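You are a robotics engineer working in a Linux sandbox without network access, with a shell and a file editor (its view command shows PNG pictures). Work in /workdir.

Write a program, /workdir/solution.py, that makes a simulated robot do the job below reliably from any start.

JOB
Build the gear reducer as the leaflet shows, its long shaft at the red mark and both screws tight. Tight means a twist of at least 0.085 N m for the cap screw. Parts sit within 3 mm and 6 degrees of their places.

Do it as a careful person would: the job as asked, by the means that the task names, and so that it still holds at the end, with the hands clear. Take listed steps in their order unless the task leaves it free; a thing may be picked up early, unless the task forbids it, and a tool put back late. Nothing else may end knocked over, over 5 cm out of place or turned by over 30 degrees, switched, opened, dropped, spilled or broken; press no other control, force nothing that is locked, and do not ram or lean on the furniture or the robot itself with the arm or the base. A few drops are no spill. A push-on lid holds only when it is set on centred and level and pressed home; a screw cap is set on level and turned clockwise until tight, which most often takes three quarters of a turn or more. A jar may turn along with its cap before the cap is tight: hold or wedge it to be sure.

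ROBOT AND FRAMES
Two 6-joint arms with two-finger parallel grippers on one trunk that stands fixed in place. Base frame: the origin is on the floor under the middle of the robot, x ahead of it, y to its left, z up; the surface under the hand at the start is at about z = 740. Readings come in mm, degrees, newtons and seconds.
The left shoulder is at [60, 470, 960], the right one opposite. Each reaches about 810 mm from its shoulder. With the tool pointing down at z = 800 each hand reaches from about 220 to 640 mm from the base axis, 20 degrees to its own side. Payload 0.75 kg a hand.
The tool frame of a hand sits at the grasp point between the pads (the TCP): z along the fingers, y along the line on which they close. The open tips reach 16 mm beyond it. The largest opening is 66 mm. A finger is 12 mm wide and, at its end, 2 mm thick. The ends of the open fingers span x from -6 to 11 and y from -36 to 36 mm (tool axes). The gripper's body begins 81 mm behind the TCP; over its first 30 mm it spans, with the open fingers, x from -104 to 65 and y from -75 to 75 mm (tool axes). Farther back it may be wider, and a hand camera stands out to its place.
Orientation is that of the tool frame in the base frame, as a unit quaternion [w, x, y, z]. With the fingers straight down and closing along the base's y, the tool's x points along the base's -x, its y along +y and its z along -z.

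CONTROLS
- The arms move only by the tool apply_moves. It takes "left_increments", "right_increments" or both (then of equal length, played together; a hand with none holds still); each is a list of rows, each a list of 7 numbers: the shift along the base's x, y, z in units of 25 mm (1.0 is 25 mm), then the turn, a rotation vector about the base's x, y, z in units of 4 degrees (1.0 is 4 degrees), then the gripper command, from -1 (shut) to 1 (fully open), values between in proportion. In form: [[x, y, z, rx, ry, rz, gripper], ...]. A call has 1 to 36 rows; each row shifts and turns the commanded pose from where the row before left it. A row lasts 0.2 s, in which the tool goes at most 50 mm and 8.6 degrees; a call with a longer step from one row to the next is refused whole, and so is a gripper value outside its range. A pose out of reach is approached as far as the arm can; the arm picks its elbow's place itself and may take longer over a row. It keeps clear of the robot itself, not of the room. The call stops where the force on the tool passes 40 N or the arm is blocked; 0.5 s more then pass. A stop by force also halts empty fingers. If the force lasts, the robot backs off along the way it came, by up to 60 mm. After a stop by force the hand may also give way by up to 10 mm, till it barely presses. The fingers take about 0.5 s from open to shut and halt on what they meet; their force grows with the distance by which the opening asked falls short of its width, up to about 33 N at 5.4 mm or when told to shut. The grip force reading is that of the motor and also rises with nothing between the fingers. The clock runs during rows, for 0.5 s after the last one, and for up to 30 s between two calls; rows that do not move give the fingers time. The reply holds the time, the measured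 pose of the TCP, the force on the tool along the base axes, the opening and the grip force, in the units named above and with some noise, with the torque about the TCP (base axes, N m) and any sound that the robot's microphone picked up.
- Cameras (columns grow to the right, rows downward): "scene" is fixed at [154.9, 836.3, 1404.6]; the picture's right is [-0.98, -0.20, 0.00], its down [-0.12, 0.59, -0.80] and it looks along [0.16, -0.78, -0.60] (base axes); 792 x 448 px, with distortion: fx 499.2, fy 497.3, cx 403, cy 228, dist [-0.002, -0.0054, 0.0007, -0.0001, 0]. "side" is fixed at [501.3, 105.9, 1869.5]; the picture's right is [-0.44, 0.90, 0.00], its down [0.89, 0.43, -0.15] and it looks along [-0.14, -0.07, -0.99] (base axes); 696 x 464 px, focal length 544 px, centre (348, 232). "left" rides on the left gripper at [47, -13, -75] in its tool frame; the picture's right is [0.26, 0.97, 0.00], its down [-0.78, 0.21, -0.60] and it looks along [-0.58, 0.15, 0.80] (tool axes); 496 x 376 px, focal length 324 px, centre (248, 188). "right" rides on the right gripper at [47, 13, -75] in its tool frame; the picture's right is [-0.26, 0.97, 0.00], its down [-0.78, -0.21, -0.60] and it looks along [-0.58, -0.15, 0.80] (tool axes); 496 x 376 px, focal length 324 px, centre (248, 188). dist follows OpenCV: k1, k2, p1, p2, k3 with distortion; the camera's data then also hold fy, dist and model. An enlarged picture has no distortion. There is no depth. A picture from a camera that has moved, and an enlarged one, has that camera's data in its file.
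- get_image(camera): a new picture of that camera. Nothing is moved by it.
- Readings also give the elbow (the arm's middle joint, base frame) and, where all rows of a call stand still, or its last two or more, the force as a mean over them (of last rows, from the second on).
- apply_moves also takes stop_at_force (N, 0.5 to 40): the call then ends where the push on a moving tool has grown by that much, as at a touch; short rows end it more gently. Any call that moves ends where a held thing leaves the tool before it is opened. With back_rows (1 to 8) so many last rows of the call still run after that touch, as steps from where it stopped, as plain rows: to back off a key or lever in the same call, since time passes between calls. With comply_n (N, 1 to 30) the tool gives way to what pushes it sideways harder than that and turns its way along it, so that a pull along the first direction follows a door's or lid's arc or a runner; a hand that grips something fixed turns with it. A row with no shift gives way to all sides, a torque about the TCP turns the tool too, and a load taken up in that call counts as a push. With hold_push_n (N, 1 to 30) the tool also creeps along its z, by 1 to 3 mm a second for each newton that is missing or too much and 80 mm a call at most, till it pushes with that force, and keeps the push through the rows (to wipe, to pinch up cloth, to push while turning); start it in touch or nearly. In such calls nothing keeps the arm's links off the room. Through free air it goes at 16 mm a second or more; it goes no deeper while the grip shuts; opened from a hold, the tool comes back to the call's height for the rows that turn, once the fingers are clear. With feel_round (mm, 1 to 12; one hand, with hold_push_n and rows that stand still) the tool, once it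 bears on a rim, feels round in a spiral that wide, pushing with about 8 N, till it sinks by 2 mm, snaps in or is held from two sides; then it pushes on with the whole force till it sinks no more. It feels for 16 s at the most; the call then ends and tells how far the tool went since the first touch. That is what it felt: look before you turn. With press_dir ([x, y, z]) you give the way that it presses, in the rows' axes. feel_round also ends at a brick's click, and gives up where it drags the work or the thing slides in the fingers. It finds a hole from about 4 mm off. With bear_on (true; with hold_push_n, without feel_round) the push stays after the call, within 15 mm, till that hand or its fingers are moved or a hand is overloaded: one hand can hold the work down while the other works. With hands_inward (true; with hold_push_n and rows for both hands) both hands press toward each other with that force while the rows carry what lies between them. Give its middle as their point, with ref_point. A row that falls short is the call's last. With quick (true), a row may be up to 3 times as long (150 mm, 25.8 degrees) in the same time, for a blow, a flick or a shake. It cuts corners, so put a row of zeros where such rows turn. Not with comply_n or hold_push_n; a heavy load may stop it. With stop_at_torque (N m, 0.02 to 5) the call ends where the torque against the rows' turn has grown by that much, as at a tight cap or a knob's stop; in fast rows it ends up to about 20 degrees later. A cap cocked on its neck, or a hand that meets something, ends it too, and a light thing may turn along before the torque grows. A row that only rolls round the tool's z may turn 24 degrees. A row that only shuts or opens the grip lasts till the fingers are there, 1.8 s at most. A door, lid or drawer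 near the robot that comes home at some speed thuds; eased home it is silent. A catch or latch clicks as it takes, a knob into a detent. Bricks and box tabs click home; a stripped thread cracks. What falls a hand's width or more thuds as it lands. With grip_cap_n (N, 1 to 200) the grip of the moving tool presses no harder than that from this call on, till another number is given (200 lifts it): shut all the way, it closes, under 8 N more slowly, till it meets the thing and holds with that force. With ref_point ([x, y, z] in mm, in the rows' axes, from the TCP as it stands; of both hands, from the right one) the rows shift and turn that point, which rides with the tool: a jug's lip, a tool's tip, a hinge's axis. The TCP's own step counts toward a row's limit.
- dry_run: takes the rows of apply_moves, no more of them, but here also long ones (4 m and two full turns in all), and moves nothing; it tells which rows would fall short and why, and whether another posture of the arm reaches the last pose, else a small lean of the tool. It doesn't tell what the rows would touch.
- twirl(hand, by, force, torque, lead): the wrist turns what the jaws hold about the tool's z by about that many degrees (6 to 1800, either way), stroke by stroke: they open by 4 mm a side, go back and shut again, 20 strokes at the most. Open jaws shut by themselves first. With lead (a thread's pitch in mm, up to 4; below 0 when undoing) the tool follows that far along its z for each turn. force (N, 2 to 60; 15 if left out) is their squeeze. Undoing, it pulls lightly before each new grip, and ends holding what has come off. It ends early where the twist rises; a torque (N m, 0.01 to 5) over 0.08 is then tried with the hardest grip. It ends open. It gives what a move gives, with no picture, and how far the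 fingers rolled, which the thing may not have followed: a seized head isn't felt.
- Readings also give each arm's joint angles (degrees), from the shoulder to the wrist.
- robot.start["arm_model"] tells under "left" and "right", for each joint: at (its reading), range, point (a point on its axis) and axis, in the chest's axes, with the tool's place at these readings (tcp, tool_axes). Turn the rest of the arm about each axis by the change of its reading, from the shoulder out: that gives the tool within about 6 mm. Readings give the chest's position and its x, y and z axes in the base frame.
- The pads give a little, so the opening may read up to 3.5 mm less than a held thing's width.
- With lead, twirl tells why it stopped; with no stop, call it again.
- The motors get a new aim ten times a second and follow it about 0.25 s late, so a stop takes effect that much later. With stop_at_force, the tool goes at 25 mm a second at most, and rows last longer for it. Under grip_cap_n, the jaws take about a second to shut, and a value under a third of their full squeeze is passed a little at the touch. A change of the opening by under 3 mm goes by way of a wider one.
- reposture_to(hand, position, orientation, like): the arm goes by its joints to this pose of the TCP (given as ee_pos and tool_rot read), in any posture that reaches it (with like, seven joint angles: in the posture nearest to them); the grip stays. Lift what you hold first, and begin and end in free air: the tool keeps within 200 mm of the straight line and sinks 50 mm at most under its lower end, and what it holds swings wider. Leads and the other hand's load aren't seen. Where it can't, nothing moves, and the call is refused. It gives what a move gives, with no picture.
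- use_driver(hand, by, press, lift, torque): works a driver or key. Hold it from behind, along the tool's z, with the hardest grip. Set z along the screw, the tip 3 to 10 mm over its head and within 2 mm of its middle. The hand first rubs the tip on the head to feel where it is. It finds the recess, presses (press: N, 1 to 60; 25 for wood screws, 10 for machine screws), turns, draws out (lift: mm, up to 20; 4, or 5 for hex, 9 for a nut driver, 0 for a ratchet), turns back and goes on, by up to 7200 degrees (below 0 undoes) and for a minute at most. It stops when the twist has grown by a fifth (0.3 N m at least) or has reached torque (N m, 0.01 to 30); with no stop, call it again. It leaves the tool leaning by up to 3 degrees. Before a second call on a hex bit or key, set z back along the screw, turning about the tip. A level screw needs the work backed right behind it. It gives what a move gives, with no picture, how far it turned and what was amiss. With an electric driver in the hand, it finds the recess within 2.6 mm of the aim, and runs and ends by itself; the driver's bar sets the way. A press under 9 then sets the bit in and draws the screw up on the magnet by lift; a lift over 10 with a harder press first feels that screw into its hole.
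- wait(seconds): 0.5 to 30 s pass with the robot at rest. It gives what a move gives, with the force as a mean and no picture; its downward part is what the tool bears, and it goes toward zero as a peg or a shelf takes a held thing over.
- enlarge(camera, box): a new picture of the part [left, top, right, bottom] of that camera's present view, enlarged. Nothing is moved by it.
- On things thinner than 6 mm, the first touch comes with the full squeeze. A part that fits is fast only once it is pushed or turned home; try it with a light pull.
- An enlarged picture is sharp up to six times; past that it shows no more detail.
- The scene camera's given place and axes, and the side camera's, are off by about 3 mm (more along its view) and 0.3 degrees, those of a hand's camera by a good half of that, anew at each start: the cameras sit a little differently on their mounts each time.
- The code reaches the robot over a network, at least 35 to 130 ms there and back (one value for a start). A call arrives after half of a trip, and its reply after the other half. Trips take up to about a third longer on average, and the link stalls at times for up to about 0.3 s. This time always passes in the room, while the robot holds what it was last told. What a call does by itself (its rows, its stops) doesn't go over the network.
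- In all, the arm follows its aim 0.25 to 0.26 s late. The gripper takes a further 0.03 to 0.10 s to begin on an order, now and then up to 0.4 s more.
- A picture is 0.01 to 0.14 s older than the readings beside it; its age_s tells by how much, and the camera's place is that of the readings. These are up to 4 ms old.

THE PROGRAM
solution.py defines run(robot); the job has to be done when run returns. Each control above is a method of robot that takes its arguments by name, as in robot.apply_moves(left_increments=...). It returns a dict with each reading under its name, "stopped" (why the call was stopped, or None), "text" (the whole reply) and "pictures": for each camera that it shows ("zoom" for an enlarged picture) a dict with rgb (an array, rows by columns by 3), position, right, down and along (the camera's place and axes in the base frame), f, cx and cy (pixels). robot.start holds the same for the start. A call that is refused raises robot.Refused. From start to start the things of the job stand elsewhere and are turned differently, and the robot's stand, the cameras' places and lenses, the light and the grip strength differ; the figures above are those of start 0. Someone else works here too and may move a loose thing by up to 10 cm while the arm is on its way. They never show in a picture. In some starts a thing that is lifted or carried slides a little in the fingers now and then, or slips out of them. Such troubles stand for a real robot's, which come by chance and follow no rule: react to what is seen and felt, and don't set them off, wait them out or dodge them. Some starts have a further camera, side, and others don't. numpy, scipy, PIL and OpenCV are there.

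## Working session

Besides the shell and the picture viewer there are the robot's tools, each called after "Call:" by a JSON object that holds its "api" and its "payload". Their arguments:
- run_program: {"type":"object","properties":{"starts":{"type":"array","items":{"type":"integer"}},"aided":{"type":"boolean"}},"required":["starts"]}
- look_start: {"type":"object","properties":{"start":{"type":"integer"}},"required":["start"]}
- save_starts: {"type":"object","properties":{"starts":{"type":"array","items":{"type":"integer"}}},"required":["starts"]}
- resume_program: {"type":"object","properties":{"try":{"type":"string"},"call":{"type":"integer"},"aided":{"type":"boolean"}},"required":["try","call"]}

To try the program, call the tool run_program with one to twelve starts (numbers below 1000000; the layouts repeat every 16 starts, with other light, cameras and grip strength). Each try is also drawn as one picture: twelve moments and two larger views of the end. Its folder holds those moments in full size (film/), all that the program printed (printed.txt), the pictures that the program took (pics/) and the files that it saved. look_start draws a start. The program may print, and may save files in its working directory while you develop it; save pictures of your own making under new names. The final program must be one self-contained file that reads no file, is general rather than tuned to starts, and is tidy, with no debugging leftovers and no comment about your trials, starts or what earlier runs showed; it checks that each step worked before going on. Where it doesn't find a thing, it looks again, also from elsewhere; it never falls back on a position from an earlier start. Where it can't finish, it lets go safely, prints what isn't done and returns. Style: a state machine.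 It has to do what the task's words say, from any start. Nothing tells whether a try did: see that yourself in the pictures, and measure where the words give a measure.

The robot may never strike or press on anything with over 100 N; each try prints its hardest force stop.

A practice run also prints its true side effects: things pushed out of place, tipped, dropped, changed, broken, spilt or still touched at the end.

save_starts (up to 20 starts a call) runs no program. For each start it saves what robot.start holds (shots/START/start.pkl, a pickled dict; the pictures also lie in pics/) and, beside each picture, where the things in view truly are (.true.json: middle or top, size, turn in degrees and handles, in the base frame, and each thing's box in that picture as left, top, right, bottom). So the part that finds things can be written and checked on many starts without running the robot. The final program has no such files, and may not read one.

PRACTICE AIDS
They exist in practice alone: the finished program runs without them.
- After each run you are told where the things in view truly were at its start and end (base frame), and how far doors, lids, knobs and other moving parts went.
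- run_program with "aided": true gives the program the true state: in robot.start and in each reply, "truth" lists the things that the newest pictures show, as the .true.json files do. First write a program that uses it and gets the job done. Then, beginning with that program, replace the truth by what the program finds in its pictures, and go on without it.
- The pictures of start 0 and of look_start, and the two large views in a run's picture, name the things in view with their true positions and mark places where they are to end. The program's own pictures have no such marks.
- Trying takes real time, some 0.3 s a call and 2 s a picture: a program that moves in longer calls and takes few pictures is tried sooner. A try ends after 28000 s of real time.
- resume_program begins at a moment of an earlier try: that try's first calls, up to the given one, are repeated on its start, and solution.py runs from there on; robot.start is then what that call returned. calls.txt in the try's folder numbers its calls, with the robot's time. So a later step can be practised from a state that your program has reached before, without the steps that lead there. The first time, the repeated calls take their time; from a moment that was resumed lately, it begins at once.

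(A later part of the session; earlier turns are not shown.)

```bash
cd /workdir; grep -vE "^(inspect|grasp|lifted|seat)" runs/017_start0/printed.txt | cut -c1-210 | sed -E 's/ +/ /g' | sed -n '131,210p'
```

```text
===== short shaft left 0.01 0.0 70.0 40.0 337 623.8
sight held 0.72 38 [ 0.3 -0.04 0. -0.11 1.34 -0.07] base 0.71 208 [ 0.32 0.23 0.03 -0.12 -0.26 1.18] [o24]
 xy 16.0 try 0 [-0.12 0.18 0.01 -1.05 -1.62 16.4 ] -> [ 0.25 -0.01 0.01 1.32 1.85 13.66] [-2.4 3.5 1.7] 
 slide [-1.32 -1.85] [ 0.04 -0.25 0.11 -0.29 0.02 11.7 ] [ 5.4 -6.8 -3.3]
 near [ 0.12 0.09 -0.03 -0.77 0.38 5.13] [-1.5 3.1 -0.2]
 home [ 0.01 -0.04 0.06 -0.15 0.67 -0.4 ] [0. 0. 4.5]
check 0.71 37 [ -0.53 -0.19 -29.7 1.27 0.89 -4.42] 0.59 161 [o25] [([399.0, 107.0, 813.0], -133.0, 0), ([396.0, 47.0, 804.0], -122.0, 0)]
===== stepped shaft left 0.44 10.0 90.0 40.0 359 664.4
sight held 0.72 34 [ 0.66 -0.04 -0. -0.16 0.02 1.22] base 0.73 143 [ 0.13 -0.37 -0.38 -0.97 -0.28 0.72] [o27]
 xy 16.0 try 0 [ 0.17 -0. 0.03 -0.54 0.68 17.82] -> [ 0.31 -0.03 -0.22 -0.1 -0.16 12.03] [ 0.9 -0.1 0.7] 
 near [ 0.01 0.05 -0.12 -0.09 0.1 5.19] [-3.7 5.3 -0.7]
 home [ 0.27 0.04 -0.15 -0.26 0.45 0.43] [-0.4 1.2 4.9]
check 0.43 33 [ 0.66 0.33 -50.46 -0.11 0.71 0.5 ] 0.58 90 [o28] [([399.0, 107.0, 813.0], -133.0, 0), ([396.0, 47.0, 804.0], -122.0, 0), ([394.0, -12.0, 804.0], -143.0, 0)]
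===== small gear left 2.76 20.0 40.0 20.0 382 705.6
sight held 0.92 58 [-0.12 0.16 0.09 0.56 0.87 0.27] base 0.44 68 [ 0.26 -0.44 0.49 0.16 0.25 0.95] [o30]
 xy 79.0 try 0 [-0.02 -0.17 0.22 -0.47 0.04 80.76] -> [ 0.17 -0. -0.28 -0.04 -0.43 74.37] [ 0.9 -1.3 1.3] 
 xy 62.0 try 0 [ 0.06 0.12 -0.15 -0.63 0.02 64.24] -> [ 0.36 0. 0.09 -0.2 -0.34 57.21] [ 1. -0.9 1. ] 
 hex 48.0 try 0 [ 0.05 0.1 -0.12 -0. -0.08 49.31] -> [ 0.19 -0.19 0.11 0.46 0.44 45.93] [ 0. -0.7 5.3] 
blocked [o31] [([398.0, 108.0, 813.0], -132.0, 1), ([396.0, 47.0, 804.0], -122.0, 0), ([394.0, -12.0, 804.0], -143.0, 0)]
rolled [ -1.16 2.86 -53.03 -0.59 -1.5 36.81] [o32] [([398.0, 109.0, 813.0], -167.0, 2), ([396.0, 48.0, 804.0], -122.0, 0), ([394.0, -12.0, 804.0], -143.0, 0)]
 near [ -0.36 0.25 -53.65 -0.07 -0.01 0.15] [-2.1 1.2 7.5]
 home [ 0.05 0.03 -53.54 0. 0.28 0.07] [ 2.4 -1.1 8.9]
check 0.77 62 [ -0.02 0.3 -74.97 0.83 -0.74 -1.86] 0.62 124 [o33] [([399.0, 109.0, 794.0], -167.0, 0)]
===== large gear right 2.06 15.0 330.0 150.0 416 759.6
sight held 0.96 85 [ 0.04 0.17 -0.39 -0.28 0.08 0.08] base 0.0 0 [ 0. 0. -0. 0. 0. 0.] [o35]
 xy 62.0 try 0 [ 0.08 0.2 0.41 -0.73 0.23 63.22] -> [-0.51 -0.17 0.34 -0.27 -1.22 56.27] [2.5 1.3 1.2] 
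 hex 48.0 try 0 [-0.04 -0.2 -0.07 0.03 -0.27 50.86] -> [-0.38 -0.56 -0.12 1.84 -1.63 45.82] [2. 1.4 6.6] 
blocked [o36] [([399.0, 109.0, 813.0], -168.0, 0), ([397.0, 49.0, 805.0], -122.0, 2), ([394.0, -12.0, 804.0], -143.0, 0)]
rolled [ -2.49 1.11 -53.96 -1.77 -0.98 35.68] [o37] [([399.0, 109.0, 813.0], -168.0, 0), ([396.0, 47.0, 805.0], -145.0, 1), ([394.0, -12.0, 804.0], -143.0, 0)]
 teeth 10 try 0 [ -0.21 0.08 -54.08 -1.48 -0.33 8.89] -> [ -0.03 0.01 -54.29 -1.3 -1.05 7.88] [-5. -8.1 7.7] 
blocked [o38] [([399.0, 106.0, 813.0], -167.0, 4), ([396.0, 47.0, 805.0], -145.0, 0), ([394.0, -12.0, 804.0], -143.0, 0)]
rolled [ -0.58 0.01 -68.06 -2.15 -1.29 0.09] [o39] [([399.0, 109.0, 813.0], -157.0, 0), ([396.0, 46.0, 804.0], -157.0, 0), ([394.0, -12.0, 804.0], -143.0, 0)]
 home [ -0.52 -0.09 -68.05 -1.01 -1.65 -0.33] [-0.4 0.6 18. ]
check 0.78 67 [ -0.59 -1.6 113.99 1.02 0.88 -2.09] 0.59 127 [o40] [([399.0, 109.0, 794.0], -150.0, 0), ([397.0, 47.0, 794.0], 22.0, 0)]
===== small gear right 1.27 15.0 20.0 150.0 451 820.3
sight held 0.91 58 [ 0.54 0.43 0.02 -0.34 0.1 0.92] base 0.61 77 [ 0.44 0.42 0.1 0.03 1.08 -0.43] [o42]
 xy 40.0 try 0 [ 0.33 -0.37 -0.21 1.45 1.23 43.05] -> [ 0.03 0.36 0.36 -0.32 0.23 33.49] [-1.3 -0.9 0.8] 
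 hex 26.0 try 0 [-0.17 0.18 -0.19 -0.83 -0.9 26.99] -> [ 0.17 -0.36 0.16 0.1 0.61 23.93] [-1.3 -3.8 3.9] 
blocked [o43] [([399.0, 109.0, 813.0], -153.0, 0), ([397.0, 48.0, 805.0], -158.0, 1), ([394.0, -12.0, 804.0], -143.0, 0)]
rolled [ -1.67 -1.48 -53.62 -0.81 0.06 12.21] [o44] [([399.0, 108.0, 813.0], -94.0, 0), ([396.0, 47.0, 805.0], 166.0, 1), ([394.0, -12.0, 804.0], -143.0, 0)]
 near [ -0.53 0.06 -53.94 -1.04 -0.48 1.3 ] [3.3 8.1 1. ]
 home [ -0.27 0.01 -54.13 -0.4 -0.3 0.88] [0.1 0.5 1.5]
check 0.79 64 [-0.82 -0.26 76.75 0.92 1.15 -2.16] 0.42 89 [o45] [([399.0, 108.0, 794.0], -90.0, 0), ([397.0, 47.0, 794.0], -10.0, 0), ([397.0, 47.0, 816.0], -15.0, 0)]
===== large gear right 0.61 0.0 310.0 150.0 478 865.7
sight held 0.93 83 [-0.18 0.02 0.25 0.37 -0.65 0.34] base 0.0 0 [ 0. 0. -0. -0. 0. 0.] [o47]
 xy 40.0 try 0 [ 0.02 0.16 -0.09 -0.42 -0.35 41.01] -> [ 0.18 -0.05 -0.07 -0.08 1.28 31.99] [3.2 2.5 0. ] 
 hex 26.0 try 0 [-0.16 -0.11 -0.06 -0.42 0.25 26.85] -> [-0.05 -0.09 -0.06 0.52 -0.54 23.35] [-4.9 -7.1 -1.1] 
 teeth 10 try 0 [-0.84 -0.82 -0.05 2.22 -2.78 22.21] -> [-1.45 -0.7 -0.15 2.96 -4.44 20.16] [-1.3 -0.2 32.1] 
blocked [o48] [([399.0, 108.0, 813.0], -94.0, 0), ([397.0, 47.0, 804.0], 166.0, 0), ([396.0, -10.0, 805.0], -139.0, 5)]
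rolled [ 1.51 1.46 -13.76 -2.79 5.44 9.84] [o49] [([399.0, 108.0, 813.0], -94.0, 0), ([397.0, 47.0, 804.0], 166.0, 0), ([392.0, -15.0, 805.0], -142.0, 5)]
 teeth 10 try 1 [-0.02 0.48 2.05 -0.87 1.03 11.1 ] -> [-0.09 -0.36 2.33 0.14 -0.15 6.19] [0.5 1.3 4.2] 
 home [-0.27 -0.63 2.33 0.73 -0.81 5.45] [-2.2 -3.9 9.6]
check 0.95 104 [ 0.25 0.26 -156.43 -0.46 0.91 0.24] 0.37 56 [o50] [([399.0, 108.0, 794.0], -88.0, 0), ([396.0, 48.0, 794.0], -12.0, 0), ([396.0, 48.0, 816.0], -19.0, 0), ([395.0, -12.0, 816.0], 112
===== bridge bar left 0.47 0.0 0.0 0.0 514 927.1
sight held 0.82 79 [-0.92 0.18 0.16 -0.07 0.11 0.44] base 0.59 26 [ 0.05 -0.46 1.12 -0.07 -1.01 -0.43] [o52]
 xy 30.0 try 0 [ 0.25 -0.65 0.18 1.42 -0.2 32.97] -> [-0.02 0.24 -0.01 -1.31 -0.17 23.26] [-1.4 1.3 -0.6] 
 xy 13.0 try 0 [ 0.06 0.14 0.12 0.39 -0.47 15.78] -> [ 0.16 -0.41 0.01 1.44 0.87 11.62] [-1.4 -0.5 1.6] 
 slide [-1.44 -0.87] [ 0.05 0.15 -0.09 -0.38 -0.27 7.27] [ 2.8 -2.2 -3.7]
 home [ 0.22 -0.34 0.04 0.71 0.27 0.73] [-2.5 2.4 3.3]
check 0.84 85 [ 0. -0.24 -0.15 0.94 0.49 0.19] 0.54 94 [o53] [([397.0, 47.0, 837.0], -91.0, 0)]
===== screw left inf 0.0 0.0 0.0 544 981.0
===== screw right 0.49 0.0 60.0 140.0 544 981.0
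sight held 0.83 35 [-3.28 0.18 -0. 0.94 -0.48 -0.5 ] base 0.79 26 [-0.49 0.08 -0.9 0.89 0.26 2.88] [o55]
target 0.57 13 [0.33 1.14 1.84] [o56]
[o57]
 xy 30.0 try 0 [-0.05 0.03 0.11 0.14 -0.03 32.36] -> [ 0.18 -0.08 0.12 0.25 -0.32 24.61] [0.8 0.9 0.8] 
 xy 20.0 try 0 [ 0.11 0.01 0.12 0.42 0.47 23.82] -> [ 0.93 -0.53 0.01 2.32 3.57 23.41] [ 2.3 2.8 15.3] 
 slide [-2. -2.] [ 1.16 -0.65 0.05 1.79 2.85 23.29] [ 3. 3.7 13.4]
 slide [-3.79 -4. ] [ 0.64 -0.32 0.18 -3.64 -2.8 19.85] [3.3 3.5 0. ]
 slide [-1.79 -2. ] [-0.2 0.07 0.03 -3.62 -3.56 14.53] [-0.5 -0.6 2.1]
 in 12 [-0.43 0.19 0.03 -2.49 -2.21 10.54] [-3.5 -3.8 -0.4]
 in 8 [-0.56 0.38 0.04 -2.22 -1.33 6.65] [-4. -3.8 2.1]
 in 4 [ 0.05 0.11 0.3 -1.7 0.27 4.36] [0.4 0.4 7.9]
head level 109.36 [o58]
 seen 0.87 40 [-1.13 1.62] level 109.76 [o59]
twirl 1121.3 [ -0.08 -10.18 -15.47] 65.9 the twist at the wrist rose to the torque asked for ingers rolled: 150.0 | strokes: 4 | stopped: the twist at the wrist rose to the torque asked for
 seen 0.83 38 [-1.63 2.03] level 109.84 [o60]
twirl 1144.2 [ 2.31 -5.57 -9.76] 65.5 the twist at the wrist rose to the torque asked for ingers rolled: 0.0 | strokes: 2 | stopped: the twist at the wrist rose to the torque asked for
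 seen 0.85 39 [-0.38 1.86] level 109.99 [o61]
twirl 1166.7 [ 0.94 -2.65 -8.7 ] 66.0 the twist at the wrist rose to the torque asked for ingers rolled: 0.0 | strokes: 2 | stopped: the twist at the wrist rose to the torque asked for
```

```bash
cd /workdir; grep -vE "^(inspect|grasp|lifted|seat|     slide)" runs/017_start32/printed.txt | cut -c1-190 | sed -E 's/ +/ /g' | awk '/===== small gear left/{p=1} p' | head -100
```

```text
===== small gear left 2.8 25.0 40.0 70.0 304 576.8
sight held 0.88 53 [ 0.29 0.43 4.34 -0.42 0.13 0.66] base 0.92 45 [ 0.29 0.06 0.46 1.1 1.22 -0.55] [o30]
 xy 79.0 try 0 [ 0.04 -0.02 -0.06 0.36 -0.04 81.22] -> [-0.08 0.23 -0.19 -0.89 -0.59 72.72] [ 0.3 -1. 1.4] 
 xy 62.0 try 0 [-0.05 0.04 0.1 -0.73 0.08 63.6 ] -> [ 0.26 -0.08 -0.15 -0.31 -0.48 57.31] [-0.3 -0.6 1.9] 
 hex 48.0 try 0 [-0.07 -0.05 0.14 -0.62 0.77 50.24] -> [ 0.17 -0.43 -0.04 1.21 0.73 45.9 ] [0.4 0.3 7.3] 
blocked [o31] [([400.0, 106.0, 813.0], -134.0, 1), ([396.0, 48.0, 804.0], -123.0, 0), ([393.0, -11.0, 804.0], -144.0, 0)]
rolled [ 3.75 2.17 -52.41 -1.57 1.13 37.49] , 1.0]] [o32] [([399.0, 109.0, 813.0], -173.0, 1), ([396.0, 48.0, 804.0], -123.0, 0), ([393.0, -11.0, 804.0], -144.0, 0)]
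 near [ -0.58 0.71 -52.65 -1.03 1.38 0.66] [-7.3 4.6 10.8]
 home [ -0.51 0.02 -53.11 0.16 1.41 0.77] [-3.5 1.5 12.1]
check 0.58 45 [ 0.6 -2.39 -19.89 -0.68 0.02 0.93] 0.53 98 [o33] [([400.0, 109.0, 794.0], -113.0, 0)]
===== large gear right 2.07 15.0 330.0 150.0 336 631.4
sight held 0.93 85 [ 0.35 0.27 -0.11 -0.63 0.21 0.33] base 1.0 10 [ 0. -0.06 -0.02 -0.62 -0.95 -0.09] [o35]
 xy 62.0 try 0 [ 0.09 -0.38 -0.05 0.6 0.28 65.52] -> [-0.2 -0.14 0.06 0.19 -0.62 57.33] [-1.7 -1. -0.3] 
 hex 48.0 try 0 [-0.05 0.08 0.01 -0.54 -0.07 48.84] -> [-0.07 -0.59 0.13 3.02 0.6 45.87] [-1. -1.6 5. ] 
blocked [o36] [([400.0, 108.0, 813.0], -173.0, 0), ([397.0, 49.0, 805.0], -123.0, 3), ([393.0, -11.0, 804.0], -144.0, 0)]
rolled [ -2.31 0.59 -54.12 -1.38 0.81 36.71] [o37] [([400.0, 108.0, 813.0], -173.0, 0), ([397.0, 47.0, 805.0], -145.0, 1), ([393.0, -11.0, 804.0], -144.0, 0)]
 teeth 10 try 0 [ 0.6 0.18 -54.38 -0.77 1.37 8.99] -> [ -0.07 -0.35 -54.36 -0.56 0.37 7.59] [-0.4 0.3 4.2] 
blocked [o38] [([400.0, 107.0, 813.0], -172.0, 3), ([398.0, 47.0, 805.0], -145.0, 0), ([393.0, -11.0, 804.0], -144.0, 0)]
rolled [ -0.75 -0.16 -68.06 -0.58 0.25 -0.05] [o39] [([400.0, 108.0, 813.0], -161.0, 0), ([398.0, 47.0, 805.0], -157.0, 1), ([393.0, -11.0, 804.0], -144.0, 0)]
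 home [ -0.81 -0.33 -68.06 0.57 -0.48 -0.16] [ -7.5 -10.5 14.6]
check 0.82 72 [ -0.76 -1.95 114.25 1.51 1.45 -2.2 ] 0.5 106 [o40] [([400.0, 109.0, 794.0], -95.0, 0), ([398.0, 46.0, 794.0], 22.0, 0)]
===== small gear right 1.28 15.0 110.0 150.0 371 693.9
sight held 0.93 57 [-0.41 -0.02 -0.03 -0.01 0.54 0.65] base 0.62 86 [ 0.06 0.46 0.42 0.37 -1.01 0.34] [o42]
 xy 40.0 try 0 [ 0.22 0.12 -0.08 -0.08 0.02 39.61] -> [ 0.22 0.12 -0.08 -0.64 0.93 36.8 ] [-3. -5.4 -0.7] 
 hex 26.0 try 0 [-0.02 0.05 -0.07 -0.09 -0.17 27.71] -> [ 0.22 0.13 -0.06 -0.26 0.31 23.59] [-0.6 -1.8 5.9] 
blocked [o43] [([400.0, 109.0, 813.0], -158.0, 0), ([398.0, 47.0, 804.0], -158.0, 0), ([393.0, -11.0, 804.0], -144.0, 0)]
rolled [ 1.23 -2.07 -53.92 1.53 -1.5 18.19] [o44] [([400.0, 109.0, 813.0], -155.0, 0), ([397.0, 46.0, 805.0], -166.0, 2), ([393.0, -11.0, 804.0], -144.0, 0)]
 near [ -0.07 -0.21 -54.57 0.6 -0.37 2.18] [4.6 8.7 0.5]
 home [ 0.09 0.11 -54.41 0.39 0.51 0.15] [3.8 8. 4.4]
check 0.84 67 [ -0.52 -0.34 -16.85 1.49 3.07 -0.85] 0.39 78 [o45] [([400.0, 109.0, 794.0], -90.0, 0), ([398.0, 47.0, 794.0], 17.0, 0), ([398.0, 47.0, 816.0], -108.0, 0)]
===== large gear right 0.55 0.0 310.0 150.0 398 737.9
sight held 0.89 79 [ 0.18 0.24 0.1 -0.04 -0.33 0.35] base 0.0 0 [0. 0. 0. 0. 0. 0.] [o47]
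 xy 40.0 try 0 [-0. -0.2 0.06 0.37 0.04 39.46] -> [-0. -0.2 0.12 0.58 0.06 36.46] [0.1 0.9 1.3] 
 hex 26.0 try 0 [-0.06 0.14 0.12 -0.78 -0.36 27.78] -> [-0.21 -0.35 0.14 1.83 0.54 23.11] [-2.5 -4.9 2.8] 
 teeth 10 try 0 [-1.18 -0.76 -0.01 4.01 -2.96 22.49] -> [-1.36 -1.04 0.31 4.5 -3.92 19.95] [-3.6 -3.8 28.5] 
blocked [o48] [([400.0, 109.0, 813.0], -154.0, 0), ([398.0, 47.0, 804.0], -166.0, 0), ([396.0, -10.0, 805.0], -140.0, 5)]
rolled [ 1.77 1.26 -13.51 -3.72 5.75 13.85] [o49] [([400.0, 109.0, 813.0], -154.0, 0), ([398.0, 47.0, 804.0], -166.0, 0), ([393.0, -16.0, 805.0], -142.0, 6)]
 teeth 10 try 1 [ 0.17 0.28 2.09 -1.55 -0.33 11.5 ] -> [-0.24 -0.03 2.27 -1.92 1.16 2.62] [ 1.5 2.2 -0.4] 
 home [-0.03 0.12 2.27 -1.34 0.82 -1.46] [-3. -2.5 -0.7]
check 0.91 100 [ -1.18 0.52 -154.93 -1.31 1.1 -0.87] 0.44 45 [o50] [([400.0, 109.0, 794.0], -89.0, 0), ([397.0, 47.0, 794.0], 17.0, 0), ([397.0, 47.0, 816.0], -110.0, 0), ([395.0
===== bridge bar left 0.47 0.0 0.0 0.0 434 798.3
sight held 0.8 77 [-1.28 -0.08 -0.19 0.14 0.02 0.44] base 0.56 23 [-0.23 0.16 -0.42 3.11 -0.31 0.1 ] [o52]
 xy 30.0 try 0 [ 0.01 0.08 0.11 -0.19 0.33 32.71] -> [ 0.27 -0.31 0.07 0.86 1.12 27.07] [ 2.8 -2.3 2.5] 
 xy 13.0 try 0 [ 0.43 -0.47 -0.13 1.84 1.99 19.71] -> [ 0.85 -1.02 -0.16 2.12 2.3 19.72] [-0.2 1.4 21.7] 
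 xy 13.0 try 1 [ 0.2 -0.72 0.03 1.49 1.32 19.76] -> [ 0.6 -0.79 0.02 2.46 1.83 19.46] [-2.9 3.4 26.7] 
 xy 13.0 try 2 [ 0.51 -0.56 0.11 2.7 1.61 19.03] -> [ 0.52 -0.72 0.11 3.13 2.02 18.74] [-1. 3.1 31. ] 
 home [ 0.08 -0.19 0.46 2.14 2.77 0.53] [-2.2 4.7 24. ]
check 0.38 27 [-0.27 -2.52 0.02 1.17 1.51 5. ] 0.39 65 [o53] [([398.0, 42.0, 856.0], -91.0, 9)]
===== screw left inf 0.0 0.0 0.0 478 872.0
===== screw right 0.52 5.0 60.0 140.0 478 872.0
sight held 0.81 30 [ 0.04 3.1 0. -0.97 0.5 -2.66] base 0.44 11 [ 0.34 -0.01 0.86 0.19 -0.36 -0.91] [o55]
target 0.21 3 [-3.06 1.02 0.23] [o56]
[o57]
 xy 30.0 try 0 [ 0.13 -0.2 -0.13 0.02 0.42 31.45] -> [ 0.04 0.31 0.05 -1.02 0.32 26.34] [0.7 1. 1. ] 
 xy 20.0 try 0 [ 0.05 -0.11 0.14 0.51 -0.23 22.13] -> [ 0.91 -0.48 -0.04 1.37 2.68 22.03] [-1.6 -1.5 8.8] 
 xy 20.0 try 1 [ 0.12 -0.2 0.14 0.55 0.03 22.22] -> [ 0.79 -0.13 0.08 0.6 3.29 21.84] [1. 0.2 9.9] 
 xy 20.0 try 2 [ 0.38 -0.16 0.2 0.84 0.12 22.19] -> [ 0.29 -0.21 -0.1 2.88 1.19 16.89] [-1.8 -3. 1. ] 
 in 12 [ 0.14 -0.18 -0.21 3.16 1.12 13.09] [ 0.5 -0.7 1.8]
 in 8 [ 0.3 -0.21 -0.2 3.45 1.93 10.67] [2.2 0.9 2.7]
head level 115.67 [o58]
 seen 0.17 8 [-2.56 1.63] level 113.22 [o59]
 seen 0.14 7 [-0.08 0.7 ] level 110.42 [o60]
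range -70.51 49.49 169.49 pitch 30
stroke 0 120.0 [-0.32 -0.34 -0.21] [-0.45 0.29 -2.41] 0.1 [-4.7 -7. -0.1] [0.06, -0.08, 0.08] 
 seen 0.12 7 [-0.43 -0.72] level 119.17 [o61]
stroke 1 360.0 [ 0.73 -0.81 -0.08] [-1.75 2.02 -1.88] 0.0 [-4.7 -8. 0. ] [0.09, -0.05, 0.07] 
 seen 0.12 7 [ 0.21 -1.16] level 119.13 [o62]
stroke 2 600.0 [0.65 0.2 0.34] [-1.62 2.03 -2.03] 0.0 [-4.4 -7.1 -0.3] [0.09, -0.09, 0.07] 
 seen 0.11 6 [-0.07 -0.71] level 119.13 [o63]
stroke 3 840.0 [0.46 0.04 0.67] [-1.88 1.04 -1.67] 0.0 [-4.6 -7.1 0.6] [0.1, -0.04, 0.07] 
 seen 0.11 6 [-0.05 -1.06] level 119.08 [o64]
stroke 4 1080.0 [ 0.82 -0. 0.85] [-1.6 1.43 -1.37] 0.3 [-4.2 -6.5 -0.5] [-0.01, -0.11, 0.07] 
 seen 0.11 6 [-0.32 -1.17] level 119.34 [o65]
stroke 5 1320.0 [0.58 0.34 0.62] [-1.5 1.83 -1.18] 0.1 [-3.5 -6. -0.1] [0.08, -0.08, 0.01] 
 seen 0.12 6 [-0.6 0.63] level 113.23 [o66]
stroke 6 1560.0 [-0.27 0.47 1.25] [-1.24 0.33 -2.37] 0.2 [-4.6 -7.6 0.4] [0.06, -0.06, 0.04] 
 seen 0.12 7 [-0.28 -0.85] level 119.11 [o67]
stroke 7 1800.0 [ 0.44 -0.51 -0.05] [-0.6 1.09 -1.46] 0.0 [-4. -6.6 0.4] [0.08, -0.08, 0.05] 
 seen 0.12 6 [-0.37 0.12] level 113.12 [o68]
stroke 8 2040.0 [ 0.41 -0.28 0.45] [-1.03 1.34 -1.53] 0.1 [-3.4 -7.1 -0.5] [0.07, -0.05, 0.04] 
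 seen 0.12 6 [-0.01 0.19] level 113.02 [o69]
stroke 9 2280.0 [0.78 0.07 0.75] [-0.91 1.05 -1.8 ] 0.0 [-4. -6.8 0. ] [0.05, -0.07, 0.04] 
 seen 0.12 7 [-0.23 0.4 ] level 118.86 [o70]
stroke 10 2520.0 [ 0.26 0.61 -0.96] [-1.9 1.54 -0.87] 0.0 [-4.1 -7.2 -0.9] [0.04, -0.07, 0.06] 
 seen 0.14 7 [0.2 0.37] level 114.55 [o71]
stroke 11 2760.0 [-0.28 0.03 -0.65] [-1.09 0.64 -0.48] 0.0 [-4.6 -6.7 -0.2] [0.05, -0.08, 0.07] 
 seen 0.14 7 [-0.06 -0.07] level 114.19 [o72]
stroke 12 3000.0 [0.55 0.6 0.63] [-2.48 0.33 -3.65] 0.0 [-3.9 -6.9 0.2] [0.09, -0.1, 0.03] 
 seen 0.14 7 [0.15 0.03] level 113.05 [o73]
stroke 13 3240.0 [-0.18 -0.14 -1.03] [-1.9 0.75 -2.02] 0.0 [-4.5 -6.1 -0.7] [0.08, -0.09, 0.09] 
 seen 0.12 7 [ 0.06 -0.77] level 118.45 [o74]
stroke 14 3480.0 [ 0.43 -0.48 -0.31] [-2.23 1.87 -1.8 ] 0.0 [-4.2 -7.7 -0.6] [0.1, -0.1, 0.04] 
 seen 0.12 7 [ 0.18 -0.49] level 119.26 [o75]
stroke 15 3720.0 [ 0.05 0.22 -0.06] [-1.86 1.93 -1.08] 0.0 [-4.1 -6.9 -0.2] [0.07, -0.08, 0.04] 
 seen 0.1 5 [-0.42 0.42] level 113.22 [o76]
stroke 16 3960.0 [0.43 0.85 1.85] [-1.77 0.81 -1.65] 0.4 [-4.4 -8.1 0.3] [0.09, -0.13, 0.06] 
 seen 0.12 6 [-0.94 -0.47] level 113.38 [o77]
stroke 17 4200.0 [-0.22 -0.01 0.04] [-2.07 1.84 -1.49] 0.0 [-5.1 -6.8 -0.6] [0.05, -0.06, 0.06] 
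 seen 0.14 7 [-0.1 0.26] level 113.47 [o78]
stroke 18 4440.0 [ 0.94 -0.62 0.25] [-1.25 1.05 -1.34] 0.0 [-4.4 -7. -0.3] [0.08, -0.08, 0.03] 
```

```bash
cd /workdir; ls; wc -l src/*.py dev/*.py; ls runs
```

```text
__pycache__
dev
pics
runs
shots
solution.py
src
start0
  130 src/10_geometry.py
   41 src/15_dev.py
  169 src/20_arm.py
  197 src/30_edges.py
  200 src/40_shapes.py
  166 src/50_bench.py
   59 src/60_plan.py
   69 dev/basefit.py
   37 dev/explore.py
   48 dev/fit.py
   17 dev/kin.py
   46 dev/lib.py
   14 dev/mont.py
    5 dev/ov.py
   59 dev/shape.py
   28 dev/stub.py
   29 dev/test_calib.py
   59 dev/test_geom.py
   20 dev/test_hand.py
  135 dev/test_rest.py
   82 dev/test_skill.py
 1610 total
002_start0
003_start0
004_start0
005_start0
006_start0
007_start0
008_start0
009_start0
010_start0
011_start0
011_start4
011_start9
012_start3
012_start9
013_start0
014_start0
015_start32
015_start48
017_start0
017_start16
017_start32
017_start48
```

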